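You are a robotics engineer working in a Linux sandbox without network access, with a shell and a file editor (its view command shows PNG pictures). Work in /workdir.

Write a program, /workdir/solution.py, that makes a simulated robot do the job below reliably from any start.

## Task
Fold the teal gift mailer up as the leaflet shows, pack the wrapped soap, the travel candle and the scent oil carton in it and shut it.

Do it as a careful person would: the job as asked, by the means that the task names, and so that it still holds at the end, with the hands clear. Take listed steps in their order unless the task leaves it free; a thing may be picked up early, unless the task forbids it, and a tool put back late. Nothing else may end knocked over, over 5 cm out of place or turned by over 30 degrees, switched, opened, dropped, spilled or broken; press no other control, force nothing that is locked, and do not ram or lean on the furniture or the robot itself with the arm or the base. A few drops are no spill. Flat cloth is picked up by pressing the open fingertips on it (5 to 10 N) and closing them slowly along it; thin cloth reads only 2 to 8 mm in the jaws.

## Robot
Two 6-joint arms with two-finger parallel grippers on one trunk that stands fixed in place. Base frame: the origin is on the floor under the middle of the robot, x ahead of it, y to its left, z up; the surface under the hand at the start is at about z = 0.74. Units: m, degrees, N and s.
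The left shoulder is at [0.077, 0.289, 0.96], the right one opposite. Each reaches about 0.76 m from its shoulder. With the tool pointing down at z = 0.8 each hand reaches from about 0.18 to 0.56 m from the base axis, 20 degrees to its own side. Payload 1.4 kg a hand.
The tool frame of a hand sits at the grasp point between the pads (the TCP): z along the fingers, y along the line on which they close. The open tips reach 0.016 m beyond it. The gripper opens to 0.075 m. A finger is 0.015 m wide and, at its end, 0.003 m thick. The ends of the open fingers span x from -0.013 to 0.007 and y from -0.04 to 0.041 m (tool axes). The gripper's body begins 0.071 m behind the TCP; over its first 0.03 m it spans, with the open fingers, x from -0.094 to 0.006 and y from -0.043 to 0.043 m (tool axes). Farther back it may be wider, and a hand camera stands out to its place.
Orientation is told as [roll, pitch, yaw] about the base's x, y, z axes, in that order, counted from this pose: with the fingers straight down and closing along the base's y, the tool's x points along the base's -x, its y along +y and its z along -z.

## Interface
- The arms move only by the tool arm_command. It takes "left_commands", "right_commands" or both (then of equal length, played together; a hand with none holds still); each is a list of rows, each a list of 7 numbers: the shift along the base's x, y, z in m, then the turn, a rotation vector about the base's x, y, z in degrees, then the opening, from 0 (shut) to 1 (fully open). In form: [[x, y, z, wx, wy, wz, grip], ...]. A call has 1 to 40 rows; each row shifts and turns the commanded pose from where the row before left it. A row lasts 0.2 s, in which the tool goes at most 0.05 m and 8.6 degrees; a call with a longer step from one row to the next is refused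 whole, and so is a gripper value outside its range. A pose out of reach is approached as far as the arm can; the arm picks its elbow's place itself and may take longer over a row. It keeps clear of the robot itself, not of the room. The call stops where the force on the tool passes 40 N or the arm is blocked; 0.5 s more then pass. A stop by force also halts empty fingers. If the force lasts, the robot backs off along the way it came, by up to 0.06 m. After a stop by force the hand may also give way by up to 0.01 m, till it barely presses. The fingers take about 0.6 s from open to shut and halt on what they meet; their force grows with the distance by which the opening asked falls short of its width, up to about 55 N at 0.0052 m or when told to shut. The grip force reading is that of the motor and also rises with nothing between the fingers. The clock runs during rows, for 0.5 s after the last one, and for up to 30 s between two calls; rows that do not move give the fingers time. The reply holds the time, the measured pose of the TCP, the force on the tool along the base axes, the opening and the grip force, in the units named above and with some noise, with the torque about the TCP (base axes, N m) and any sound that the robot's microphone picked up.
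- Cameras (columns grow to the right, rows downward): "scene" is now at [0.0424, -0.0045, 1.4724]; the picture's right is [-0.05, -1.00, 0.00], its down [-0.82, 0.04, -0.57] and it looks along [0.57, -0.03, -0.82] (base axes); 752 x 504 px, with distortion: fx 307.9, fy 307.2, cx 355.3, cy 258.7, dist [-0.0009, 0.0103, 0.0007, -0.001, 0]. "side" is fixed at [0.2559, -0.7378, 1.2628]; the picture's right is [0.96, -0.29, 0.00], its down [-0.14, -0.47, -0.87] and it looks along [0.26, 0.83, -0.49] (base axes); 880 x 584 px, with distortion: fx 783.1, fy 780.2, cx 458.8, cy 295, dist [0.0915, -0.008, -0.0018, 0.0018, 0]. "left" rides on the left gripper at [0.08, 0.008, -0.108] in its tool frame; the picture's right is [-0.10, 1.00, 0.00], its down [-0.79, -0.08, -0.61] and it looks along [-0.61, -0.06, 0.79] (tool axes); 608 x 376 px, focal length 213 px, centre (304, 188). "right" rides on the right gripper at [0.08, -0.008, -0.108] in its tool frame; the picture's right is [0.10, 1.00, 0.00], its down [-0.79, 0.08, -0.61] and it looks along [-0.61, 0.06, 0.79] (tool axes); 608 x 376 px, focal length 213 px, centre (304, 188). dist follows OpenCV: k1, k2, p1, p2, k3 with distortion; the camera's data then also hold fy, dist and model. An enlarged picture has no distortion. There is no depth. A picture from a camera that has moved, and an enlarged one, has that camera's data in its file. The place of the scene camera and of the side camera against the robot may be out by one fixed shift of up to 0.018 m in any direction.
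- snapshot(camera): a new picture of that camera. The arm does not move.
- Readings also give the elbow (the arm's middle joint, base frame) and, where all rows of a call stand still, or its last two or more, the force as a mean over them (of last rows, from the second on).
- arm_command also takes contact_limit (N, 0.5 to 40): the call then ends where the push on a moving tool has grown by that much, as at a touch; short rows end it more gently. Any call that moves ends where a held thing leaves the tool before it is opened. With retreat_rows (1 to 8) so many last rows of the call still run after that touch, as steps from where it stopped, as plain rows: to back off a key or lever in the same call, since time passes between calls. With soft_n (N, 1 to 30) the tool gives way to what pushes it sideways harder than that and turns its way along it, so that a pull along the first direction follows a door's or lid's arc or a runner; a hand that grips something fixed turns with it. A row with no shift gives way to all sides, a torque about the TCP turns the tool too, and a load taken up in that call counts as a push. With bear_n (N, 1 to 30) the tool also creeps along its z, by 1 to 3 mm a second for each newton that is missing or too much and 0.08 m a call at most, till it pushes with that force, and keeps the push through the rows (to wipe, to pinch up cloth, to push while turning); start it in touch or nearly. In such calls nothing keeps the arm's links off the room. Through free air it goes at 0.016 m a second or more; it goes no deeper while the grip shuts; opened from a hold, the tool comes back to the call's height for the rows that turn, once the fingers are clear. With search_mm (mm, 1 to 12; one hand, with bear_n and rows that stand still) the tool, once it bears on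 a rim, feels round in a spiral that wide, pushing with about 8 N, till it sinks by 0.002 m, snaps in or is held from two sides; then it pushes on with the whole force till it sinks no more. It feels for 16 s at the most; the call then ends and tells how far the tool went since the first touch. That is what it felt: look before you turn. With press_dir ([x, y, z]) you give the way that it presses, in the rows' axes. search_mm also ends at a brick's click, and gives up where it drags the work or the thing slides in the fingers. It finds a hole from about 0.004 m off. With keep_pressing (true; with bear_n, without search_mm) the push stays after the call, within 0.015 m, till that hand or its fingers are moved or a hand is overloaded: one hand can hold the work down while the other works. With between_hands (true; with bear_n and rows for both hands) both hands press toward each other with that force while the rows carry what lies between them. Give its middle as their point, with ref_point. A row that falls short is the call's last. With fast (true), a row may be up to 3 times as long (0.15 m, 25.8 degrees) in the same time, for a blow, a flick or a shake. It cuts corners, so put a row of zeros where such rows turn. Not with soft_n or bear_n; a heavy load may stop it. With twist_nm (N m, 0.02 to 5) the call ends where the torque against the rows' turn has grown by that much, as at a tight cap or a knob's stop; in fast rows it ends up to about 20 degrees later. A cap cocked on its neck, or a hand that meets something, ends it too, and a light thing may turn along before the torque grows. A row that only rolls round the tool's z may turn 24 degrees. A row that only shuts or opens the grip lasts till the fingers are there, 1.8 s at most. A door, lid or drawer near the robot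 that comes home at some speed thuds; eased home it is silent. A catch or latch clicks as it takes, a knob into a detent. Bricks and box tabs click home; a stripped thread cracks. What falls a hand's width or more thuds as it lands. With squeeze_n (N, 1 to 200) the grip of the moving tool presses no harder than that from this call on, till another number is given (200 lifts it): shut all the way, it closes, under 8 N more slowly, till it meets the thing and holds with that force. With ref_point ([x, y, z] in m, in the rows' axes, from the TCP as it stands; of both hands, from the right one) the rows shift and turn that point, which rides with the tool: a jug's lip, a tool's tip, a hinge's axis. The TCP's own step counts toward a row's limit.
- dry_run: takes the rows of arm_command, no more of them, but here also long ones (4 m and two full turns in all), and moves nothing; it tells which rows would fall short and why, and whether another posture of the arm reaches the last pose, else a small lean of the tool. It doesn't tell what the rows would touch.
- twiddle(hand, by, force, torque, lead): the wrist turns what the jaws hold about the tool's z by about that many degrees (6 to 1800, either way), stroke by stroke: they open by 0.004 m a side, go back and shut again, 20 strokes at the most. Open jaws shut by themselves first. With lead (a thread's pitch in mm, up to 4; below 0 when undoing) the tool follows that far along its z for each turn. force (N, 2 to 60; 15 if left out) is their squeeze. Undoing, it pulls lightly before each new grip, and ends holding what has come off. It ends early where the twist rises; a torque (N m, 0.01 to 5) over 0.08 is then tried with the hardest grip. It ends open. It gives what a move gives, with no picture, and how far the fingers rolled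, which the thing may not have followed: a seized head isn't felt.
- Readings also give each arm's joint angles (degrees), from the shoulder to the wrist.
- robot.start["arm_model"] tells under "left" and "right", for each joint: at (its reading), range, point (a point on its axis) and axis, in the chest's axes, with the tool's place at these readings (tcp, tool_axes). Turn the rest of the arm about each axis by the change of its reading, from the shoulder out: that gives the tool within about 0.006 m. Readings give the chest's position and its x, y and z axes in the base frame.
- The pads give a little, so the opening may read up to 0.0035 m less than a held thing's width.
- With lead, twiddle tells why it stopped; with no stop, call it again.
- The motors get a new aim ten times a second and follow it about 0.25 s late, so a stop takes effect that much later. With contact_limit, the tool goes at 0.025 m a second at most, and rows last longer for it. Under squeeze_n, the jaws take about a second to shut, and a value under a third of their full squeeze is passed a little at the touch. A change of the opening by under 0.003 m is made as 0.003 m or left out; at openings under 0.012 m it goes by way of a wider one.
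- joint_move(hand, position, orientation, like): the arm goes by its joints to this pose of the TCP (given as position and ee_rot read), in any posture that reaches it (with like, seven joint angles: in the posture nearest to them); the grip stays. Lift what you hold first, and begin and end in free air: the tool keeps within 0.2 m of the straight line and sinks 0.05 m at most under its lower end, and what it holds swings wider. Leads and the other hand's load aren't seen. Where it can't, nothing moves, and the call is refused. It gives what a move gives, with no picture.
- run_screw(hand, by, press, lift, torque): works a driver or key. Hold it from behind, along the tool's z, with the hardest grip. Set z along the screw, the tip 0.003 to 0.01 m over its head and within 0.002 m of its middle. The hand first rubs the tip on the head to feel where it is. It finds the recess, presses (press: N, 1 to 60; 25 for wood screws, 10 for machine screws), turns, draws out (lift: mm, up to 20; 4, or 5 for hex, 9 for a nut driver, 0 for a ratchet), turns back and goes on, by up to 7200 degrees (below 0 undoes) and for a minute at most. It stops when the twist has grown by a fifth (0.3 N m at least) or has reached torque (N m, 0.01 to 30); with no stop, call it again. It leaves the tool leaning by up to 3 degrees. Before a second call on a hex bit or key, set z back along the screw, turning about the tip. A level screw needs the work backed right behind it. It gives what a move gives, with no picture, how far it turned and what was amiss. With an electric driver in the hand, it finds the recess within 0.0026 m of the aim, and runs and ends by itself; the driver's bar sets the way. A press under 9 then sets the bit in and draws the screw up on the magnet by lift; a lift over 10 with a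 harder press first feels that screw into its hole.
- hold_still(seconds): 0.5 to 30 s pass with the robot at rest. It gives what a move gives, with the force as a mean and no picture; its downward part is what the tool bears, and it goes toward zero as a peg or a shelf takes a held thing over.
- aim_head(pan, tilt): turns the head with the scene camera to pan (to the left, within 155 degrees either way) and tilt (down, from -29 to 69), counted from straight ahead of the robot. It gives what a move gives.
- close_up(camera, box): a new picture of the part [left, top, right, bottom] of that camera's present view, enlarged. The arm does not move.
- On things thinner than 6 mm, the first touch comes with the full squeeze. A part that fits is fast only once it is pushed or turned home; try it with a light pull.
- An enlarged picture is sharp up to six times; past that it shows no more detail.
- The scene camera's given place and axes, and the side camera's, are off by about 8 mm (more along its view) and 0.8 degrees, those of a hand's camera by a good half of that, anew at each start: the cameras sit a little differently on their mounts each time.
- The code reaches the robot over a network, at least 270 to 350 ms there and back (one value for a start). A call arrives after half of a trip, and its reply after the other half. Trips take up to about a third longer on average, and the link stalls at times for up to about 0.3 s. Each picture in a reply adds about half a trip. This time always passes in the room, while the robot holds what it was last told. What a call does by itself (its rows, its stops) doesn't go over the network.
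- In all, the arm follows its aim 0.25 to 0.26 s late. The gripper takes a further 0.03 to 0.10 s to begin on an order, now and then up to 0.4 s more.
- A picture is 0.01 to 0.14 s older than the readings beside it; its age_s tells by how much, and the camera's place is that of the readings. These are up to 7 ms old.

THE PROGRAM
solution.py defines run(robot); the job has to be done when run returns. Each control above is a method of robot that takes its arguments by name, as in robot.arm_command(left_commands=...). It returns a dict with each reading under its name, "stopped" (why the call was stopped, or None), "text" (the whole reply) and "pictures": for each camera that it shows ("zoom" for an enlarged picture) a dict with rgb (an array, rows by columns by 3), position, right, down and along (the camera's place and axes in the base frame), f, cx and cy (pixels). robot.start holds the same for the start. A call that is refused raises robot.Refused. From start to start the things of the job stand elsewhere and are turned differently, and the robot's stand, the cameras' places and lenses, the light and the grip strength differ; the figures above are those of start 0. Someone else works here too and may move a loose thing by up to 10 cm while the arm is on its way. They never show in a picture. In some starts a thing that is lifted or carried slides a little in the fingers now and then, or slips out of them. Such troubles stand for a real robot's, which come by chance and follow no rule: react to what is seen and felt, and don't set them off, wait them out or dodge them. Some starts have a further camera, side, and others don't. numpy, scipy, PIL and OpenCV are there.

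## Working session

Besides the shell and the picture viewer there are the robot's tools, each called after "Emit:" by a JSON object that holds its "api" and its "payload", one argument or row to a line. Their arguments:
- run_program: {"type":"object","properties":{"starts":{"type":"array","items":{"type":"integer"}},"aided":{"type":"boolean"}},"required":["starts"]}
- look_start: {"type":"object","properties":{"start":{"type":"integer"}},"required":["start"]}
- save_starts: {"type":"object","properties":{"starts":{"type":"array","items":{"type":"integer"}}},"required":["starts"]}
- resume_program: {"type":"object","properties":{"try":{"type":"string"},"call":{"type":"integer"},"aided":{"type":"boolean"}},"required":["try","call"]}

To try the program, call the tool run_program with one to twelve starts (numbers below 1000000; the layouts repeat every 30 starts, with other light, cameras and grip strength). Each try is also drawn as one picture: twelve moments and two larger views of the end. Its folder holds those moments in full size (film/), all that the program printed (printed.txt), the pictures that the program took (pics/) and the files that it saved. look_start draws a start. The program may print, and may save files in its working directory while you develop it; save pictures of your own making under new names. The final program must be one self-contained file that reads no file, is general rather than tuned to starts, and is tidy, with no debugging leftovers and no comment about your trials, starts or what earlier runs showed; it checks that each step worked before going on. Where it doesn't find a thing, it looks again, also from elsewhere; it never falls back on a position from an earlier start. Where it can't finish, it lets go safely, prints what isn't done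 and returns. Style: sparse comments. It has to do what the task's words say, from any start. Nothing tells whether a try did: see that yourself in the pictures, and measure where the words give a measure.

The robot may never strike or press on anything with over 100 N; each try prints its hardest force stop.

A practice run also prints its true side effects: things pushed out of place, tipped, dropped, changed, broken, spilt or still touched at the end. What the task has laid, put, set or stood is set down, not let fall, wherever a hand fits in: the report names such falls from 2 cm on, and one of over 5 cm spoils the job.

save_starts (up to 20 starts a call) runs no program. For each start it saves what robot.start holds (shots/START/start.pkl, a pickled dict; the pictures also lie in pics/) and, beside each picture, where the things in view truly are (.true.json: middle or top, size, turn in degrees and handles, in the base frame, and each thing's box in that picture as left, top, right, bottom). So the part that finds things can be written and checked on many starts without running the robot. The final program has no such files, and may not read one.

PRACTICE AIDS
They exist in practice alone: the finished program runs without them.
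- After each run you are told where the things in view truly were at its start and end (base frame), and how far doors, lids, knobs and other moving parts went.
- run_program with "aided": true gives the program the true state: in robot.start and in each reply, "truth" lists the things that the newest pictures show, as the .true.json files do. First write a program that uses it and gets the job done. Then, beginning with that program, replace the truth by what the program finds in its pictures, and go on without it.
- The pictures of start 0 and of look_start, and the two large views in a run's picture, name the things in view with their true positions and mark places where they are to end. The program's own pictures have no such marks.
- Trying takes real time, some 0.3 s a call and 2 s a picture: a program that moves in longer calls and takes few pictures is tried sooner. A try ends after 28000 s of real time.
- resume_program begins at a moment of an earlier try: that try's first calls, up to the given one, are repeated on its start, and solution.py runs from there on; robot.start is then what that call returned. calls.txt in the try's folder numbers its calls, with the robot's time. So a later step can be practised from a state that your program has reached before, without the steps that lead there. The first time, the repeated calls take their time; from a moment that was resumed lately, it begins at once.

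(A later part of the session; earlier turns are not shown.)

```bash
cd /workdir && sed -n 420,900p solution.py
```

```text
    def rolled(self, side):
        """The angle of a side's inner wall against the table."""
        return sum(self.angles[name, side] for name in ROLL)

    def stands(self, side):
        """Whether a side wall stays upright, which it only does with its tabs in their slots."""
        return self.angles['outer', side] > 75


def locked(side):
    """The creases that a finished side wall fixes."""
    own = {**ROLL, 'front ear': 90, 'back ear': 90}
    return {'front': 88, 'back': 88, **{(name, side): angle for name, angle in own.items()}}


def carried_by(name):
    """A panel and all that hangs on it."""
    return [name] + [n for child, p in PANELS.items() if p.parent == name for n in carried_by(child)]


# ---------------------------------------------------------------- pictures

MAP_CORNER, CELL = vec(-300, -700), 4
RIM = 3.5  # how thick a cut edge of the card looks


class View:
    """A picture with its camera."""

    def __init__(self, picture):
        self.rgb = picture['rgb'].astype('float32')
        self.rot = Rotation.from_matrix(np.c_[picture['right'], picture['down'], picture['along']]).as_matrix()
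        self.eye = 1e3 * np.array(picture['position'])
        self.f, self.centre = picture['f'], vec(picture['cx'], picture['cy'])
        self.size = vec(*self.rgb.shape[1::-1])
        red, green, blue = self.colours = cv2.GaussianBlur(self.rgb, (0, 0), 0.8).transpose(2, 0, 1)
        wood = (red > green) & (green > 1.1 * blue) & (red > np.percentile(red, 70))
        # This mix of colours is zero both on the table and on the card's dark cut edges.
        self.card = green - red * (np.median(green[wood] / red[wood]) if wood.sum() > 100 else 0.82)
        shaded = self.card > 0.38 * green + 2
        self.teal = (shaded | ((green + blue) / 2 - red > 0.2 * green + 3)) & (green > 0.8 * blue)

    def tint(self):
        """Red over green, green over blue and brightness: as logarithms, and against those of the table."""
        red, green, blue = self.colours + 2
        tint = np.log(np.stack([red / green, green / blue, green], -1))
        wood = (red > green) & (green > 1.1 * blue) & (red < 250)
        return tint - np.median(tint[wood & (red >= np.median(red[wood]))], 0) if wood.any() else tint

    def rays(self, pixels):
        """A point on the line of sight of each pixel."""
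        return self.eye + np.c_[pixels - self.centre, np.full(len(pixels), self.f)] @ self.rot.T

    def project(self, points):
        seen = (points - self.eye) @ self.rot
        return self.centre + self.f * seen[..., :2] / np.maximum(seen[..., 2:], 1e-3)

    def shows(self, pixels, border=3):
        return ((pixels > border) & (pixels < self.size - 1 - border)).all(-1)

    def from_above(self, image, height=TABLE):
        """An image in this view as a map of a level plane: rows run along x, columns along y."""
        x, y = np.meshgrid(*(np.arange(a, a + 1400, CELL) for a in MAP_CORNER), indexing='ij')
        grid = self.project(np.stack([x, y, np.full(x.shape, height)], -1)).astype('float32')
        return cv2.remap(image.astype('float32'), grid, None, cv2.INTER_LINEAR)

    def onto(self, points, height=TABLE):
        """Where on a level plane these points seem to be."""
        return self.eye + (points - self.eye) * (height - self.eye[2]) / (points[..., 2:] - self.eye[2])


def filled(polygons, size):
    image = np.zeros(size, 'uint8')
    for corners in polygons:
        cv2.fillPoly(image, [np.round(16 * corners).astype('int32')], 1, shift=4)
    return image


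def silhouette(mailer, view):
    return filled([view.project(c) for c in mailer.corners() if ((c - view.eye) @ view.rot[:, 2]).min() > 15],
                  view.teal.shape)


def sample(image, pixels, order=1):
    return map_coordinates(image, [pixels[..., 1], pixels[..., 0]], order=order, mode='nearest')


def first_hits(frames, eye, points):
    """For the rays from the eye through the points: how far along (1 at the point) each panel is met."""
    hits = np.full((len(PANELS), len(points)), np.inf)
    for row, (name, panel) in zip(hits, PANELS.items()):
        rot, shift = frames[name]
        origin, rays = (eye - shift) @ rot, (points - eye) @ rot
        share = (CARD / 2 - origin[2]) / np.where(abs(rays[:, 2]) < 1e-9, 1e-9, rays[:, 2])
        inside = ((origin[:2] + share[:, None] * rays[:, :2]) @ panel.normals.T < panel.limits).all(1)
        row[inside & (share > 0)] = share[inside & (share > 0)]
    return hits


def outline_marks(mailer, view):
    """Points on those panel edges that should show, with the direction off the card in the picture."""
    frames, order = mailer.frames(), list(PANELS)
    points, outs, faces, cuts, owners = [], [], [], [], []
    for name in mailer.exposed():
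        (rot, shift), marks = frames[name], PANELS[name].marks
        middle = marks[:, :3] @ rot.T + shift
        face = np.sign((view.eye - middle) @ rot[:, 2])[:, None] * rot[:, 2]
        points.append(middle + face * CARD / 2)
        outs.append(marks[:, 3:6] @ rot.T)
        faces.append(face)
        cuts.append(marks[:, 6] > 0)
        owners.append(np.full(len(marks), order.index(name)))
    points, outs, faces, cuts, owners = map(np.concatenate, (points, outs, faces, cuts, owners))
    pixels = view.project(points)
    along = view.project(points + 0.1 * np.cross(faces, outs)) - pixels
    normals = along[:, ::-1] * [1, -1] / (np.linalg.norm(along, axis=1)[:, None] + 1e-12)
    spread = ((view.project(points + 0.1 * outs) - pixels) * normals).sum(1) * 10
    normals *= np.sign(spread)[:, None]
    far = points - RIM * faces
    rim = cuts & (((view.project(far) - pixels) * normals).sum(1) > 0.85)
    depth = (points - view.eye) @ view.rot[:, 2]
    hidden = first_hits(frames, view.eye, points)
    hidden[owners, np.arange(len(points))] = np.inf
    seen = view.shows(pixels) & (depth > 30) & (hidden.min(0) > 1 - 1 / np.maximum(depth, 1))
    aside = normals @ view.rot.T[:2] * np.maximum(2.5, 2 * depth / view.f)[:, None]
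    before, beyond, behind = np.isfinite(first_hits(
        frames, view.eye, np.vstack([points - aside, points + aside, far + aside]))).any(0).reshape(3, -1)
    # The card's colour ends at the table, and on both sides of the brown rim of a cut edge.
    near = seen & ((abs(spread) * depth / view.f > 0.12) & (rim | ~beyond) | rim & before)
    behind &= seen & rim
    points, normals = np.vstack([points[near], far[behind]]), np.vstack([normals[near], -normals[behind]])
    return points, view.project(points), normals, np.r_[owners[near], owners[behind]]


def edge_strength(view, pixels, normals, offsets):
    """How sharply the card ends at each offset (in pixels, half a pixel apart) from each mark."""
    steps = np.arange(offsets[0] - 1.5, offsets[-1] + 1.1, 0.5)
    places = pixels[:, None] + steps[:, None] * normals[:, None]
    card = sample(view.card, places)
    return (card[:, 1:-4] - card[:, 5:]) / (abs(card[:, :-5]) + 15) * sample(view.teal, places[:, :-5], 0), card


def match_edges(view, pixels, normals, reach):
    """For each mark, how far off the card's edge is found, and whether it is found at all."""
    offsets = np.arange(-reach - 0.5, reach + 0.6, 0.5)
    strength, card = edge_strength(view, pixels, normals, offsets)
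    drop = (card[:, 1:-4] - card[:, 5:]) * (strength > 0.1)
    best = np.argmax(drop * np.exp(-0.4 * (offsets / reach) ** 2), 1)
    found = (best > 0) & (best < len(offsets) - 1)
    rows, best = np.arange(len(best)), np.clip(best, 1, len(offsets) - 2)
    a, b, c = (drop[rows, best + k] for k in (-1, 0, 1))
    fine = np.clip(0.5 * (a - c) / np.minimum(a - 2 * b + c, -1e-6), -1, 1)
    return offsets[best] + 0.5 * fine, found & (strength[rows, best] > 0.14)


def fit_edges(mailer, view, reaches, camera=None, place=None, creases=None):
    """Draw the model onto the card's edges. The arguments give the leeway of the camera (degrees, mm),
    of the mailer's place and of the creases. Returns the share and the number of marks that fit."""
    creases, order = creases or {}, list(PANELS)
    leeway = np.r_[np.repeat(camera or (), 3), place or (), list(creases.values())]
    moved = np.zeros(len(leeway))
    for reach in reaches:
        points, pixels, normals, owners = outline_marks(mailer, view)
        if len(points) < 10:
            return 0.0, 0
        misses, found = match_edges(view, pixels, normals, reach)
        seen = (points - view.eye) @ view.rot
        pull = np.c_[normals, -(normals * seen[:, :2]).sum(1) / seen[:, 2]] * view.f / seen[:, 2:] @ view.rot.T
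        columns, frames = [], mailer.frames()
        if camera:
            columns += [*-np.radians(np.cross(points - view.eye, pull)).T, *-pull.T]
        if place:
            columns += [*pull.T[:2], np.radians(np.cross(points - mailer.at(0, 0, 0), pull)[:, 2])]
        for name in creases:
            (rot, shift), panel = frames[name], PANELS[name]
            lever = np.cross(points - (rot @ panel.crease + shift), pull) @ rot @ panel.axis
            columns.append(np.radians(lever) * np.isin(owners, [order.index(n) for n in carried_by(name)]))
        jacobian, step = np.array(columns).T, np.zeros(len(leeway))
        prior = (max(0.7, reach / 3) / leeway) ** 2
        for _ in range(5):
            weights = found / (1 + ((misses - jacobian @ step) / max(0.6, reach / 5)) ** 2)
            step = np.linalg.solve(jacobian.T @ (jacobian * weights[:, None]) + np.diag(prior),
                                   jacobian.T @ (weights * misses) - prior * moved)
        good = found & (abs(misses - jacobian @ step) < 1.2)
        moved += step
        if camera:
            view.rot, view.eye, step = from_rotvec(step[:3]) @ view.rot, view.eye + step[3:6], step[6:]
        if place:
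            mailer.place, step = mailer.place + step[:3], step[3:]
        for name, change in zip(creases, step):
            mailer.angles[name] = min(mailer.angles[name] + change, MOST.get(name, 130))
    return good.mean(), int(good.sum())


def agreement(mailer, view):
    """How well the model explains a picture, and which panels have edges that are not where they should be."""
    _, pixels, normals, owners = outline_marks(mailer, view)
    misses, found = match_edges(view, pixels, normals, 2)
    good = found & (abs(misses) < 1.5)
    area = (silhouette(mailer, view) != view.teal).sum() * (np.linalg.norm(mailer.at(0, 0, 0) - view.eye) / view.f) ** 2
    amiss = [name for i, name in enumerate(PANELS) if good[owners == i].sum() < max(
        0.6 * (owners == i).sum(), 5 * (name[0] in ('wing', 'front ear', 'back ear')))]
    return good.sum() - 0.5 * (~good).sum() - area / 40, amiss


def read_creases(mailer, view, creases):
    """Fit the mailer's place and creases to a picture, searching for panels that are not where expected."""
    def settled(start, reaches, names):
        fit_edges(start, view, reaches, place=(3, 3, 1.5), creases={name: 8 for name in names})
        return start

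    def merit(m):
        return agreement(m, view)[0] - sum(min(abs(m.angles[n] - expected[n]), 60) for n in creases) / 10

    expected, shifted = mailer.angles, find_mailer(view, mailer, range(-9, 10, 3), 45)[0]
    mailer = max((settled(m.folded({}), [14, 9, 5, 3, 2], creases) for m in (mailer, shifted)), key=merit)
    for name in creases:
        group = [n for n in carried_by(name) if n in creases]
        if set(agreement(mailer, view)[1]) & set(carried_by(name)):
            starts = [{name: angle} for angle in range(-30 * (len(group) == 1), MOST.get(name, 121), 12)]
            if name[0] == 'outer':
                starts += [{(n, name[1]): k * angle for n, angle in ROLL.items()} for k in np.arange(0, 1.01, 0.1)]
            mailer = max([mailer] + [settled(mailer.folded(s), [14, 7, 3], group) for s in starts], key=merit)
    return settled(mailer, [4, 2, 2], creases)


def read_lid(mailer, view):
    """The angles of lid and tuck flap in a hand's picture from aside."""
    def settled(lid, tuck):
        shape, seen = mailer.folded({'lid': lid, 'tuck': tuck}), copy.copy(view)
        creases = {'lid': 3, 'tuck': 8} if tuck < 80 else {'lid': 3}
        fit_edges(shape, seen, [10, 8, 5, 3, 2], camera=(0.7, 3), creases=creases)
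        return agreement(shape, seen)[0], shape.angles['lid'], shape.angles['tuck']

    starts = [(90, 88), (84, 92), (77, 99), (70, 107)] + [(lid, 60) for lid in range(6, 75, 8)]
    return max(settled(*start) for start in starts)[1:]


def find_mailer(view, mailer, turns, reach):
    """The rough place of the mailer in its present shape, and how well that shape fits there."""
    teal, best = view.from_above(view.teal), (-1, None)
    cells = MAP_CORNER + CELL * (np.indices(np.array(teal.shape) - 160).transpose(1, 2, 0) + 80)
    near = (np.linalg.norm(cells - mailer.place[:2], axis=2) < reach).astype('uint8')
    for change in turns:
        turned = Mailer(mailer.place + change * EZ, mailer.angles)
        outlines = [(view.onto(c) - turned.at(0, 0, 0))[:, 1::-1] / CELL + 80 for c in turned.corners()]
        shape = filled(outlines, (161, 161))
        weights = ((2.0 * shape - cv2.dilate(shape, np.ones((11, 11)))) / shape.sum()).astype('float32')
        _, score, _, (column, row) = cv2.minMaxLoc(cv2.matchTemplate(teal, weights, cv2.TM_CCORR), near)
        best = max(best, (score, (*cells[row, column], wrap(turned.place[2]))))
    return Mailer(best[1], mailer.angles), best[0]


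class Table:
    """Where the table's front edge is, and how much bare table there is around each point."""

    def __init__(self, view, mailer):
        rgb = cv2.GaussianBlur(view.from_above(view.rgb), (0, 0), 0.7) + 1
        own = cv2.dilate(view.from_above(silhouette(mailer, view)), np.ones((5, 5))) > 0.1
        near = cv2.dilate(own.astype('uint8'), np.ones((41, 41))) > 0
        ratio = np.log(rgb / np.median(rgb[near & ~own & (rgb[..., 0] > 1.35 * rgb[..., 2])], 0))
        bare = own | (np.ptp(ratio, axis=2) < 0.22) & (ratio.mean(2) > -0.5)
        bare = cv2.morphologyEx(bare.astype('uint8'), cv2.MORPH_CLOSE, np.ones((3, 3)))
        row, column = ((mailer.place[:2] - MAP_CORNER) / CELL).astype(int)
        edge = row - np.argmax(bare[row::-1, max(0, column - 70):column + 50].mean(1) < 0.45)
        bare[:edge + 7] = 1
        self.edge = MAP_CORNER[0] + CELL * edge
        self.room = CELL * cv2.distanceTransform(bare, cv2.DIST_L2, 5)

    def clearance(self, points):
        return sample(self.room, (points[:, 1::-1] - MAP_CORNER[::-1]) / CELL).min()


def slide_onto_card(mailer, view, reach=60):
    """Turn a camera that is some degrees out till the model roughly covers the card in its picture."""
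    shape = silhouette(mailer, view)
    lit = view.rgb.max(2) > 0.4 * np.percentile(view.rgb, 80)
    evidence = np.pad(np.where(view.teal, 1, -1.0 * lit).astype('float32'), reach)
    spot = cv2.minMaxLoc(cv2.matchTemplate(evidence, shape.astype('float32') - 0.5, cv2.TM_CCORR))[3]
    right, down = np.degrees((vec(*spot) - reach) / view.f)
    view.rot = view.rot @ from_rotvec([down, -right, 0])


def find_fingertip(rgb, pixel, reach=26):
    """The top of the dark finger whose tip is expected near this pixel."""
    left, top = np.round(pixel - reach).astype(int)
    patch = cv2.resize(rgb[top:top + 2 * reach + 12, left:left + 2 * reach].max(2), None, fx=4, fy=4)
    dark = patch < (np.percentile(patch[-40:], 8) + np.median(patch[:40])) / 2
    count, labels, stats, _ = cv2.connectedComponentsWithStats(dark.astype('uint8'))
    if count < 2:
        return None
    rows, columns = np.nonzero(labels == 1 + np.argmax(stats[1:, 4]))
    near = rows < rows.min() + 6
    if rows.min() == 0 or np.ptp(columns[near]) > 40:
        return None
    return vec(left, top) + (vec(columns[near].mean(), rows.min() - 0.5) + 0.5) / 4 - 0.5


# ---------------------------------------------------------------- calibration

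FINGER_CORNER = vec(6.5, 2.0, 16) - TIP  # the corner of a finger that its camera sees uppermost


class Sighting:
    """One picture of the flat blank from a hand, with the arm's readings."""

    def __init__(self, picture, q, reading, gap):
        self.view, self.q, self.gap = View(picture), q, gap
        tip, rot = reading
        self.lens = rot.T @ self.view.rot, (self.view.eye - tip) @ rot

    def mount(self, arm):
        return self.lens[0] @ from_rotvec(arm.lens_turn), self.lens[1] + arm.lens_shift

    def expected(self, arm):
        (tip, rot, _, _), (lens_rot, lens_at) = arm.true(self.q), self.mount(arm)
        return rot @ lens_rot, tip + rot @ lens_at

    def fingertip(self, arm, sign):
        lens_rot, lens_at = self.mount(arm)
        seen = (FINGER_CORNER * [1, sign, 1] + sign * self.gap / 2 * EY - lens_at) @ lens_rot
        return self.view.centre + self.view.f * seen[:2] / seen[2]

    def misfit(self, arm):
        rot, eye = self.expected(arm)
        tip_in_camera = -self.lens[1] @ self.lens[0]
        return np.r_[to_rotvec(self.view.rot @ rot.T) / 0.15,
                     (self.view.eye - eye + (self.view.rot - rot) @ tip_in_camera) / 0.7]


def fit_arm(arm, sightings, fingertips=()):
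    """Joint offsets, base shift and camera mount that explain the pictures. Returns the misfit of each."""
    leeway = np.r_[1.5, 0.7, 0.7, 3, 3, 3, [15] * 3, [0.5] * 3, [5] * 3]

    def misfits(x):
        arm.offsets, arm.shift, arm.lens_turn, arm.lens_shift = np.split(x * leeway, [6, 9, 12])
        return np.concatenate([s.misfit(arm) for s in sightings] + [x] + [
            (s.fingertip(arm, sign) - pixel) / 0.3 for s, sign, pixel in fingertips])

    x = np.r_[arm.offsets, arm.shift, arm.lens_turn, arm.lens_shift] / leeway
    for tolerance in (1e3, 10, 3, 3):
        errors = misfits(x)
        jacobian = np.array([(misfits(x + 1e-4 * e) - errors) / 1e-4 for e in np.eye(len(x))]).T
        weights = (1 + (errors / tolerance) ** 2) ** -0.5
        x = x - np.linalg.lstsq(jacobian * weights[:, None], errors * weights, rcond=None)[0]
    misfits(x)
    return [abs(s.misfit(arm)).max() for s in sightings]


def find_fingertips(arm, sightings):
    found = []
    for signs, group in (((0,), [s for s in sightings if s.gap < 3]), (SIDES, [s for s in sightings if s.gap > 70])):
        if len(group) > 1:
            rgb = np.max([s.view.rgb for s in group], 0)
            found += [(group[0], sign, find_fingertip(rgb, group[0].fingertip(arm, sign))) for sign in signs]
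    return [f for f in found if f[2] is not None]


def locate_camera(arm, sighting, mailer, rough):
    """Find the hand's camera against the blank; False if the picture does not tell."""
    view = sighting.view
    view.rot, view.eye = sighting.expected(arm)
    if rough:
        slide_onto_card(mailer, view)
    share, count = fit_edges(mailer, view, [20, 20, 16, 12, 8, 6, 4, 3, 2, 2], camera=(3, 15))
    return share > 0.4 and count > 90


# ---------------------------------------------------------------- looking and moving about

# Where a hand looks at the blank from: along its reach, across it, height; lean back, lean aside, roll.
LOOKOUTS = [(-40, 0, 170, 10, 0, 0), (-60, 60, 110, 35, 25, 50), (20, 40, 70, 10, 35, -70),
            (-110, 0, 80, 42, 0, 0), (-20, -50, 90, 25, -30, -60), (-60, -40, 100, 15, -25, 75),
            (0, 0, 130, 20, 10, 30), (-70, 20, 120, 25, -10, -30)]


def posture(back=0.0, aside=0.0, roll=0.0):
    """Tool axes for a hand that leans toward -X and toward +Y, with its jaws turned from Y by roll."""
    along = -unit([-np.tan(np.radians(back)), np.tan(np.radians(aside)), 1])
    across = unit(np.cross(turn(EZ, roll) @ EY, along))
    return np.c_[across, np.cross(along, across), along]


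def slant(side, toward, rise):
    """Tool axes for a low hand that comes from its side, swung toward -X and raised over the table."""
    return turn(EZ, side * toward) @ posture(0, side * (90 - rise))


class Station:
    """The robot at its table: both hands, the head's camera and what is known of the mailer."""

    def __init__(self, robot):
        self.robot, self.hands = robot, Hands(robot)
        self.mailer = self.scene = self.table = self.last_look = None
        self.tabs, self.wall = {s: 0 for s in SIDES}, None  # the clicks of each side wall, and the one in hand
        self.head_turn, self.head_shift = np.eye(3), np.zeros(3)

    def home(self, side):
        return Way((250, 460 if side == LEFT else -420, 920), DOWN)

    def park(self, *sides):
        ways = {s: Way(*self.hands.pose(s), self.hands.gaps[s]) for s in sides}
        self.hands.move({s: [way.but(max(0, TABLE + 120 - way.tip[2]) * EZ), self.home(s).but(gap=way.gap)]
                         for s, way in ways.items()}, step=45)

    def withdraw(self, side, back=60):
        """Let go, back the hand out along its fingers and raise it."""
        hands = self.hands
        way = Way(*hands.pose(side), hands.gaps[side])
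        if hands.gap(side) > 1.5:
            hands.move({side: way}, step=15)
            way.gap = max(way.gap, hands.gap(side) + 14)
        out = way.but(-back * way.rot[:, 2] + (60 - back) * EZ, gap=way.gap and max(way.gap, 60))
        hands.move({side: [way] * 3 + [out, out.but(max(0, TABLE + 100 - out.tip[2]) * EZ)]}, step=25, squeeze_n=200)

    def get_clear(self):
        self.hands.carrying = False
        waiting = sorted(SIDES, key=lambda s: -self.hands.tip(s)[2])
        for back in (60, 60, 25, 0, 0, -20, 0, 0):
            side = waiting.pop(0)
            try:
                if self.hands.tip(side)[2] < TABLE + 150:
                    self.withdraw(side, back)
                self.park(side)
            except Halted:
                waiting.append(side)
            if not waiting:
                return

    def corrected(self, picture):
        view = View(picture)
        view.rot, view.eye = self.head_turn @ view.rot, view.eye + self.head_shift
        return view

    def close_up(self, box):
        view = self.corrected(self.robot.close_up(camera='scene', box=box)['pictures']['zoom'])
        view.box = box
        return view

    def hand_view(self, side):
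        hands = self.hands
        picture = hands.note(self.robot.snapshot(camera=NAME[side]))['pictures'][NAME[side]]
        sighting = Sighting(picture, hands.joints(side), hands.reading(side), hands.gap(side))
        sighting.view.rot, sighting.view.eye = sighting.expected(hands.arms[side])
        return sighting.view

    def enlarge(self, points, border=30):
        """A close-up from the head's camera that takes in these points."""
        pixels, size = self.scene.project(np.array(points)), self.scene.size
        middle = (pixels.max(0) + pixels.min(0)) / 2
        half = size * np.clip(((np.ptp(pixels, axis=0) / 2 + border * self.scene.f / 800) / size).max(), 0.085, 0.5)
        middle = np.clip(middle, half, size - half)
        return self.close_up([int(v) for v in np.r_[middle - half, middle + half]])

    def picture_of(self, mailer, border=30):
        return self.enlarge(np.vstack(mailer.corners()), border)

    def survey(self):
        """Find the flat blank and set the head's camera right by it."""
        for pan in (6, 30, -20):
            self.hands.note(self.robot.aim_head(pan=pan, tilt=60))
            self.head_turn, self.head_shift = np.eye(3), np.zeros(3)
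            self.scene = View(self.robot.snapshot(camera='scene')['pictures']['scene'])
            mailer, score = find_mailer(self.scene, Mailer((400, 100, 0)), range(-180, 180, 4), 450)
            if score < 0.6:
                continue
            view = self.picture_of(mailer)
            rot, eye = view.rot, view.eye
            fit_edges(mailer, view, [20, 12, 8, 6], place=(20, 20, 5))
            share, count = fit_edges(mailer, view, [8, 5, 3, 2, 2], camera=(1, 10))
            if share > 0.7 and count > 200:
                self.mailer, self.head_turn, self.head_shift = mailer, view.rot @ rot.T, view.eye - eye
                self.table = Table(self.overview(), mailer)
                return
        raise GiveUp('the flat mailer was not found')

    def lookout(self, side, spec, gap):
        arm, (along, across, height, back, aside, roll) = self.hands.arms[side], spec
        out = self.mailer.at(20, 0, 0) - arm.points[0]
        facing = turn(EZ, np.degrees(np.arctan2(out[1], out[0])))
```

```bash
cd /workdir && sed -n 900,1330p solution.py
```

```text
        facing = turn(EZ, np.degrees(np.arctan2(out[1], out[0])))
        rot, distance = facing @ posture(back, side * aside, side * roll), np.hypot(*out[:2]) + along
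        for _ in range(12):
            tip = vec(*arm.points[0][:2], TABLE) + facing @ vec(distance, side * across, height)
            if arm.margin(Way(tip, rot)) > 5:
                return Way(tip, rot, gap)
            distance += 25 * np.sign(430 - distance)
        return None

    def calibrate_arm(self, side):
        """Learn how the arm truly stands from its own camera's pictures of the blank."""
        hands, arm, sightings = self.hands, self.hands.arms[side], []
        for i, spec in enumerate(LOOKOUTS):
            way = self.lookout(side, spec, 0.0 if i % 2 else FULL_GAP)
            if way is None or len(sightings) >= 6:
                continue
            hands.move({side: way}, step=45, rest=3)
            picture = hands.note(self.robot.snapshot(camera=NAME[side]))['pictures'][NAME[side]]
            hands.trim(side)
            sighting = Sighting(picture, hands.joints(side), hands.reading(side), hands.gap(side))
            if locate_camera(arm, sighting, self.mailer, rough=len(sightings) < 2):
                sightings.append(sighting)
                fit_arm(arm, sightings)
        self.park(side)
        fingertips = find_fingertips(arm, sightings)
        misfits = fit_arm(arm, sightings, fingertips)
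        return len(fingertips) > 0 and sum(m < 5 for m in misfits) >= 5

    def calibrate(self):
        for _ in range(4):
            try:
                self.park(*SIDES)
                self.survey()
                if all(map(self.calibrate_arm, SIDES)) and fit_edges(
                        self.mailer, self.picture_of(self.mailer), [2], place=(0.1, 0.1, 0.1))[0] > 0.7:
                    return
            except Halted:
                self.get_clear()
        raise GiveUp('the arms could not be calibrated')

    def overview(self):
        self.scene = self.corrected(self.robot.snapshot(camera='scene')['pictures']['scene'])
        return self.scene

    def look(self, before):
        """With the hands out of the way, see where the mailer is and how it is folded now."""
        m, wall, self.wall = self.mailer, self.wall, None
        done = [s for s in SIDES if m.stands(s) and s != wall]
        fixed = [(name, s) for s in done for name in (*ROLL, 'front ear', 'back ear')]
        fixed += ['base'] + ['front', 'back'] * (len(done) == 2)
        fixed += [('wing', s) for s in SIDES if m.angles['lid'] > 25]
        for attempt in range(4):
            shut = ['lid', 'tuck'] if m.angles['lid'] > 60 and attempt == 0 else []
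            creases = [name for name in PANELS if name not in fixed + shut]
            view = self.enlarge(np.vstack(m.corners() + Mailer(m.place, before.angles).corners()), 40)
            m = read_creases(m, view, creases)
            share, count = fit_edges(m, view, [2], place=(0.1, 0.1, 0.1))
            if share > (0.3 if attempt > 1 else 0.45) and count > 50:
                if wall:
                    self.tabs[wall] = self.hands.clicks if m.stands(wall) else 0
                    m.angles.update(locked(wall) if m.stands(wall) else {})
                self.mailer, self.last_look = m, view
                return
            m = find_mailer(self.overview(), before if attempt % 2 else self.mailer, range(-60, 61, 3), 170)[0]
        raise GiveUp('the mailer is not to be seen')

    def attend(self, side):
        """Count clicks for this side wall, and have the next look tell whether it stands."""
        self.wall, self.hands.clicks = side, self.tabs[side]

    def confirm(self):
        """Make sure that no card has turned up where there was none at the last look."""
        view = self.close_up(self.last_look.box)
        scale = view.f / np.linalg.norm(self.mailer.at(0, 0, 0) - view.eye)
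        leaning = [self.mailer.folded({'back': self.mailer.angles['back'] + a}) for a in (-10, 0, 10)]
        known = np.max([self.last_look.teal] + [silhouette(m, view) for m in leaning], 0).astype('uint8')
        known = cv2.dilate(known, np.ones((int(8 * scale),) * 2))
        fresh = cv2.morphologyEx((view.teal > known).astype('uint8'), cv2.MORPH_OPEN, np.ones((3, 3)))
        if fresh.sum() > 900 * scale ** 2:
            raise Halted('the mailer has moved')


# ---------------------------------------------------------------- handling the card


def jut(rot, direction):
    """How far the end of a finger stands out from its middle in a direction."""
    x, _, z = direction @ rot
    return max(6.2 * x, -4.5 * x) + 1.3 * (1 - z)


def pressing(point, rot, force=0.0):
    return Way(point + jut(rot, -EZ) * EZ, rot, 0, -force * EZ)


def behind(mailer, name, point, rot, push=0.0, draw=0.0, clear=0.0):
    """A fingertip on the outside of a panel, pushing it in and toward its crease."""
    (axes, shift), outward = mailer.frames()[name], PANELS[name].outward
    normal = axes[:, 2]
    return Way(axes @ vec(*point, 0) + shift - (jut(rot, normal) + clear) * normal, rot, 0,
               push * normal - draw * axes @ outward)


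def moment(name, angle, rest):
    """Roughly what it takes, in N mm, to bend a crease from its rest to an angle."""
    kind = name if isinstance(name, str) else name[0]
    limit = {'front': 230, 'back': 230, 'lid': 170, 'tuck': 140, 'front ear': 50, 'back ear': 50}.get(kind, 105)
    return limit * np.clip((angle - rest) / max(12, 0.7 * rest), 0, 1)


def rest_after(peak):
    """The angle to which a crease springs back."""
    return max(0.0, 0.6 * (peak - 16))


def first_fit(options, margin):
    """The first option with a good margin of reach, or else the best one."""
    best = (-np.inf, None)
    for option in options:
        best = max(best, (margin(option), option), key=lambda pair: pair[0])
        if best[0] > 6:
            break
    return best[1]


class Handler(Station):
    untouched = False  # nothing has been folded since the last look
    room = 16  # how much bare table the folding needs round the blank

    def easiest(self, side, options, ways):
        return first_fit(options, lambda option: min(map(self.hands.arms[side].margin, ways(option))))

    def stance(self, side, postures, point, force=0.0, height=CARD):
        """Tool axes with which a fingertip can bear on a point of the mailer."""
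        m = self.mailer
        return m.rot @ posture(*self.easiest(
            side, postures, lambda p: [pressing(m.at(*point, height), m.rot @ posture(*p), force)]))

    def travel(self, side, way, height=90):
        """Go to a waypoint by way of a safe height, slowing down toward the end."""
        tip, rot = self.hands.pose(side)
        level = max(TABLE + height, min(tip[2], way.tip[2]))
        drop = max(0, level - way.tip[2])
        self.hands.move({side: [Way((*tip[:2], max(level, tip[2])), rot, self.hands.gaps[side]), way.but(drop * EZ)]
                         + [way.but(z * EZ) for z in (26, 13, 5, 0) if z < drop]}, rest=2)
        self.hands.trim(side)
        if self.untouched:
            self.confirm()

    def press(self, spots, force):
        """Set fingertips on the card and bear down: spots gives a point and tool axes for each hand."""
        for side, (point, rot) in spots.items():
            self.travel(side, pressing(point + 8 * EZ, rot))
        self.hands.move({s: [pressing(p - 2 * EZ, rot)] * 2 + [pressing(p, rot, force)]
                         for s, (p, rot) in spots.items()}, step=8)

    def hold(self, side, point, postures, force, height=CARD):
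        self.press({side: (self.mailer.at(*point, height), self.stance(side, postures, point, force, height))}, force)

    def lift_off(self, *sides, height=30):
        ways = {s: Way(*self.hands.pose(s), self.hands.gaps[s]) for s in sides}
        self.hands.move({s: [way, way.but(height * EZ)] for s, way in ways.items()})

    def pry(self, side, name, edge, span, rot, top):
        """Bend a flat flap up with one hand: one finger bears on the card behind the crease, the
        other takes the flap by its cut edge, and the hand rocks over the first."""
        hands, panel = self.hands, PANELS[name]
        out, axis = self.mailer.rot @ panel.outward, self.mailer.rot @ panel.axis
        pivot = self.mailer.at(*edge, CARD + jut(rot, -EZ)) - span * out

        def rocked(angle, lift, gap, inner=0.0, outer=0.0):
            half = turn(axis, angle) @ out * (gap / 2 + 1)
            return Way(pivot + half + lift * EZ, turn(axis, angle) @ rot, gap,
                       -(inner + outer) * EZ, (inner - outer) * np.cross(half, EZ))

        wide = span + 5
        self.travel(side, rocked(-2.3, 6, wide))
        hands.move({side: [rocked(-2.3, -2, wide)] * 2 + [rocked(-2.3, 0, wide, 22, 5)]}, step=6)
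        hands.move({side: rocked(-2.3, 0, span - 1, 22, 5).but(gap=0)}, squeeze_n=12, rest=7)
        if hands.gap(side) < span - 15:
            self.room += 6 * (name == ('inner', RIGHT))
            raise Halted('the edge is not in the jaws')
        hands.move({side: [rocked(a, 0, span - 1, 25, -min(3, a / 4)).but(gap=0) for a in np.linspace(0, top, 8)]})
        hands.move({side: [rocked(top, 0, span - 1, 12).but(gap=span + 12)] * 2 + [
            rocked(top / 2, 0, span + 12, 4), rocked(top / 2, 50, span + 12)]}, squeeze_n=200)

    def sweep(self, side, path, angles, most=4.0):
        """Follow path(angle, extra push) through the angles, pushing harder where the fingertip falls behind."""
        extra, self.untouched = 0.0, False
        for start, end in zip(angles, angles[1:]):
            steps = np.linspace(start, end, 4)[1:]
            for _ in range(3):
                self.hands.move({side: [path(a, extra) for a in steps]}, step=12)
                way = path(end, 0.0)
                lag = (way.tip - self.hands.tip(side)) @ unit(path(end, 1.0).force - way.force)
                extra, steps = np.clip(extra + 0.15 * lag, 0, most), [end]
                if lag < 5:
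                    break

    def follow(self, side, ways, most, gain=0.11, near=5.5):
        """Take the fingertip through the waypoints, with more force where it is held back. Returns its last lag."""
        hands, extra, self.untouched = self.hands, np.zeros(3), False
        for way in ways:
            for _ in range(3):
                hands.move({side: way.but(force=way.force + extra)}, step=10)
                lag = way.tip - hands.tip(side)
                extra = np.clip(extra + gain * lag, -most, most)
                if np.linalg.norm(lag) < near:
                    break
            if np.linalg.norm(lag) > 16:
                break
        return np.linalg.norm(lag)

    def on_wall(self, side, place, lean, down=0.0):
        """Jaws shut on the top of a side wall."""
        m, along = Mailer(place), -12 if self.mailer.angles['wing', side] < 45 else -19
        return Way(m.at(along, 90 * side, 39), m.rot @ posture(lean), 0, -down * EZ)

    def grip_wall(self, side, down, *places):
        """Take the box by a side wall, in a way that also suits these other places."""
        place, leans = self.mailer.place, (33, 39, 44, 27) if self.mailer.angles['wing', side] < 45 else (40, 45, 36)
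        lean = self.easiest(side, leans, lambda b: [self.on_wall(side, p, b, down) for p in (place, *places)])
        way = self.on_wall(side, place, lean)
        self.travel(side, way.but(38 * EZ, gap=30), height=110)
        self.hands.move({side: way.but(gap=30)}, step=15, rest=1)
        self.hands.move({side: way}, squeeze_n=25, rest=5)
        if not 6 < self.hands.gap(side) < 12:
            self.attend(side)
            raise Halted('the wall is not in the jaws')
        self.hands.move({side: self.on_wall(side, place, lean, down)}, step=8)
        return lean

    def let_go_wall(self, side):
        way = Way(*self.hands.pose(side), 28)
        self.hands.move({side: [way.but(gap=0), way, way, way.but(-45 * way.rot[:, 2]), way.but(
            -45 * way.rot[:, 2] + 50 * EZ)]}, step=20, squeeze_n=200)

    def slide_box(self, route):
        """Slide the box along a list of places, held by a side wall."""
        side = max(filter(self.mailer.stands, SIDES),
                   key=lambda s: min(self.hands.arms[s].margin(self.on_wall(s, p, 36)) for p in (route[0], route[-1])))
        lean = self.grip_wall(side, 1.0, route[-1])
        self.hands.move({side: [self.on_wall(side, p, lean, 1.0) for p in route]}, step=15, rest=2)
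        self.let_go_wall(side)
        self.mailer.place = route[-1].copy()

    def slide_blank(self, route, force=6):
        """Slide the unfolded mailer along a list of places, with a fingertip on each side panel."""
        def ways(side, lean, places):
            rot = posture(lean[0], side * lean[1], side * lean[2])
            return [pressing(Mailer(place).at(-10, 118 * side, CARD), rot, force) for place in places]

        def margin(side, lean):
            places = route[::2] + route[-1:]
            return min(self.hands.arms[side].margin(way, Mailer(place, self.mailer.angles).surface())
                       for place, way in zip(places, ways(side, lean, places)))

        leans = ((10, 15, 0), (15, 30, -45), (25, 38, -45), (0, 15, -60), (-12, 15, -80), (-22, 10, -80))
        paths = {s: ways(s, first_fit(leans, lambda lean: margin(s, lean)), route) for s in SIDES}
        self.press({s: (self.mailer.at(-10, 118 * s, CARD), path[0].rot) for s, path in paths.items()}, force)
        drag = 0.42 * force + 2
        self.hands.move({s: [b.but(force=b.force + drag * unit(b.tip - a.tip)) for a, b in zip(path, path[1:])]
                         for s, path in paths.items()}, step=15, rest=1)
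        self.lift_off(*SIDES)
        self.mailer.place = route[-1].copy()

    def route(self, ideal, room, slack=1.5):
        """A way over the bare table to the best place for the work, or None if the mailer lies well enough.
        Each row of ideal gives a y, and the x and heading that suit the arms there."""
        m, table = self.mailer, self.table
        foot = m.local(m.surface())
        foot = foot[foot[:, 2] < 65]
        shift, (ys, xs, headings) = np.mean([arm.shift for arm in self.hands.arms.values()], 0), np.array(ideal).T
        fingers = [vec(x, 222 * side, 0) for side in SIDES if not m.stands(side) for x in (-25, 5)]

        def clearance(place, extra=()):
            return table.clearance(np.vstack([foot, *extra]) @ turn(EZ, place[2]).T + place)

        def cost(place):
            x, y = place[:2] - shift[:2]
            overhang = max(0, table.edge + 95 - place[0])
            return (((x - np.interp(y, ys, xs)) / 22) ** 2 + ((place[2] - np.interp(y, ys, headings)) / 4.5) ** 2
                    + ((y - ys[0]) / 60) ** 2 + (overhang / 8) ** 2)

        now, cramped = clearance(m.place), max(0, 0.75 * room - clearance(m.place, fingers))
        places = np.mgrid[340:500:8, 20:360:8, -6:26:2].reshape(3, -1).T.astype(float)
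        for goal in sorted(places, key=cost):
            if cost(m.place) + cramped / 2 < 1.15 * cost(goal) + slack:
                return None
            for detour in (0, 40, 80, 130) if clearance(goal, fingers) >= room else ():
                stops = [m.place, m.place + detour * EY, goal + detour * EY, goal]
                route = [m.place] + [p for a, b in zip(stops, stops[1:]) for p in np.linspace(
                    a, b, int(np.ceil(np.linalg.norm((b - a) * [1, 1, 3]) / 25)) + 1)[1:]]
                if min(map(clearance, route)) >= min(now - 3, 8):
                    return route
        return None


# ---------------------------------------------------------------- making the box

# How the hand stands (lean back, lean aside, roll) at each angle of an ear, stroke by stroke.
FRONT_STROKE = [(-70, 15, 15, -60), (-30, 15, 35, -60), (30, 22, 40, -60), (90, 15, 40, -60), (150, 3, 40, -60)]
FIRST_BACK_STROKE = [(-20, 10, 54, 0), (10, 15, 45, 0), (50, 20, 45, 0), (90, 20, 45, 8)]
LAST_BACK_STROKE = [(90, 35, 42, -90), (125, 32, 35, -90)]


class Builder(Handler):
    def __init__(self, robot):
        super().__init__(robot)
        self.pried = set()

    def pry_front(self):
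        rot = self.stance(LEFT, [(0, a, -90) for a in (0, 12, -12)], (-80, 50), 27)
        self.pry(LEFT, 'front', (-108.7, 50), 60, rot, 32 if self.mailer.angles['front'] < 4 else 40)

    def scoop(self, point, roll=15.0, force=(0, 0, 0)):
        """The open left hand, lying low, with its lower fingertip at a point."""
        rot = self.mailer.rot @ slant(LEFT, 25, 22) @ turn(EZ, roll)
        return Way(point + rot[:, 1] * FULL_GAP / 2 * np.sign(rot[2, 1]), rot, FULL_GAP, force)

    def raise_back(self):
        """Pressing the bent front flap flat tips the rest of the blank up, and a finger gets under the lid."""
        m, hands = self.mailer, self.hands
        spot, rot = m.at(-88, -30, CARD), self.stance(RIGHT, [(20, -35, 90), (30, -40, 90)], (-88, -30), 8)
        self.travel(RIGHT, pressing(spot + (10 + 40 * sin(m.angles['front'])) * EZ, rot))
        self.untouched = False
        hands.move({RIGHT: [pressing(spot, rot), pressing(spot, rot, 8)]}, step=8)
        self.travel(LEFT, self.scoop(m.at(120, 165, 17)), height=150)
        hands.move({LEFT: [self.scoop(m.at(145, 110, 17)), self.scoop(m.at(157, 85, 25))]}, step=15)
        self.lift_off(RIGHT)
        self.hold(RIGHT, (-25, -30), [(30, -35, 90), (35, -40, 90)], 16)

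        def at(angle):
            normal = m.way(-sin(angle), 0, cos(angle))
            return self.scoop(m.at(54 + 104 * cos(angle), 85, 104 * sin(angle)), 0.55 * angle + 7, 2 * normal)

        hands.move({LEFT: [at(a) for a in (30, 50, 70, 90)]}, step=15, rest=1)
        hands.move({LEFT: [at(a) for a in (75, 60, 45, 30)] + [at(30).but(m.way(-25, 100, 30), force=0 * EZ)]}, step=20)
        self.lift_off(RIGHT, height=15)
        m.angles['back'] = 40

    def before_front(self, rest):
        """The left fingertip's path on the outside of the front wall."""
        m = self.mailer
        rot = self.stance(LEFT, [(b, 20, -90) for b in (30, 25, 20, 15)], (-112, 42))
        lean = np.degrees(np.arctan2(rot[:, 2] @ m.way(1, 0, 0), -rot[2, 2]))

        def at(angle, extra=0.0, clear=0.0):
            radius = np.interp(angle, (15, 45, 100, 140), (47, 45, 45, 43))
            clear += (54.6 - radius) * np.tan(np.radians(np.clip(100 - lean - angle, 0, 60)))
            push = (moment('front', angle, rest) + 27 * max(0, angle - 134)) / radius
            draw = push * np.interp(angle, (30, 70), (0.7, 0))
            return behind(m.folded({'front': angle}), 'front', (-54.1 - radius, 42), rot, push + extra, draw, clear)

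        start = at(rest, clear=6)
        start.tip[2] = max(start.tip[2], TABLE + jut(rot, -EZ) + 2)
        self.travel(LEFT, start.but(m.way(-6, 0, 0)))
        return at

    def fold_front(self, peak=154):
        self.hold(RIGHT, (20, -35), [(10, -45, 0), (18, -45, 0), (25, -45, 0)], 22)
        rest = self.mailer.angles['front']
        at = self.before_front(rest)
        self.sweep(LEFT, at, [*np.linspace(rest, 130, int((130 - rest) / 20) + 2), (130 + peak) / 2, peak])
        self.hands.move({LEFT: [at(a) for a in (140, 130, 115, 100)] + [at(88, 0, 12)]}, step=15)
        self.lift_off(LEFT, height=50)
        self.lift_off(RIGHT, height=60)
        self.mailer.angles['front'] = rest_after(peak)

    def behind_lid(self, angle, extra=0.0, rest=999.0, slid=0.0):
        """The left fingertip behind the lid, with the back wall at this angle; slid takes it down onto the wall."""
        m, radius = self.mailer, 106 - 63 * slid
        toward, rise = np.interp(angle, (60, 110), (25, 10)), np.interp(angle, (60, 110), (22, 33)) + 27 * slid
        push = (moment('back', angle, rest) + 27 * max(0, angle - 134)) / radius
        return behind(m.folded({'back': angle}), 'back', (54.1 + radius, 76 - 14 * slid),
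                      m.rot @ slant(LEFT, toward, rise), push + extra)

    def reach_behind_lid(self):
        start = self.behind_lid(self.mailer.angles['back'] - 14)
        self.travel(LEFT, start.but(-90 * start.rot[:, 2]))
        self.untouched = False
        self.hands.move({LEFT: start}, step=20)

    def fold_back(self, peak=152):
        m, rest = self.mailer, self.mailer.angles['back']
        self.hold(RIGHT, (-15, -122), [(0, -40, 0), (10, -45, 0)], 22)
        self.reach_behind_lid()
        self.sweep(LEFT, lambda a, extra: self.behind_lid(a, extra, rest), np.linspace(rest, 126, 4), most=1)
        self.hands.move({LEFT: [self.behind_lid(124, 0, 68, k) for k in (0.25, 0.5, 0.75, 1)]}, step=12, rest=1)
        self.sweep(LEFT, lambda a, extra: self.behind_lid(a, extra, 68, 1), [124, 134, (134 + peak) / 2, peak])
        ways = [self.behind_lid(a, 0, 86, 1) for a in (140, 130, 115, 100, 85)]
        self.hands.move({LEFT: ways + [ways[-1].but(m.way(25, 0, 0)), ways[-1].but(m.way(25, 120, 60))]}, step=18)
        self.lift_off(RIGHT)
        m.angles['back'] = rest_after(peak)

    def stroke_ear(self, name, stroke, peak):
        m, side = self.mailer, name[1]
        rest, (angles, *leans), end = m.angles[name], np.array(stroke).T, np.sign(PANELS[name].outline[0, 0])

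        def at(angle, rest, clear=0.0):
            back, aside, roll = (np.interp(angle, angles, lean) for lean in leans)
            rot = m.rot @ posture(back, side * aside, side * roll)
            return behind(m.folded({name: angle}), name, (71 * end, 126 * side), rot,
                          moment(name, angle, rest) / 36, 0, clear)

        start, after = at(min(rest, 75) - 8, rest, clear=22), max(rest, rest_after(peak))
        self.travel(side, start.but(m.way(12 * end * (rest < 20), 45 * side, 40)), height=70)
        self.untouched = False
        self.hands.move({side: [start] + [at(a, rest) for a in np.arange(peak, rest - 8, -12)[::-1]]}, step=15, rest=1)
        ways = [at(after + k * (peak - after), after, c) for k, c in ((0.7, 0), (0.4, 2), (0.1, 6), (-0.1, 10))]
        self.hands.move({side: ways + [ways[-1].but(m.way(0, 55 * side, 55))]}, step=20)
        m.angles[name] = after

    def hold_panel(self, side):
        self.hold(side, (0, 125 * side), [(b, a * side, -90 * side) for b, a in ((15, 25), (20, 40))], 20)

    def fold_ears(self, side, least=82):
        angles, front, back = self.mailer.angles, ('front ear', side), ('back ear', side)
        if angles['outer', -side] < 20:
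            self.hold_panel(-side)
        else:
            self.grip_wall(-side, 12)
        if angles[back] < 25:
            self.stroke_ear(back, FIRST_BACK_STROKE, 86)
        if angles[front] < least:
            self.stroke_ear(front, FRONT_STROKE, 164)
        if angles[back] < least:
            self.stroke_ear(back, LAST_BACK_STROKE, 164)
        self.withdraw(-side)

    def square_walls(self):
```

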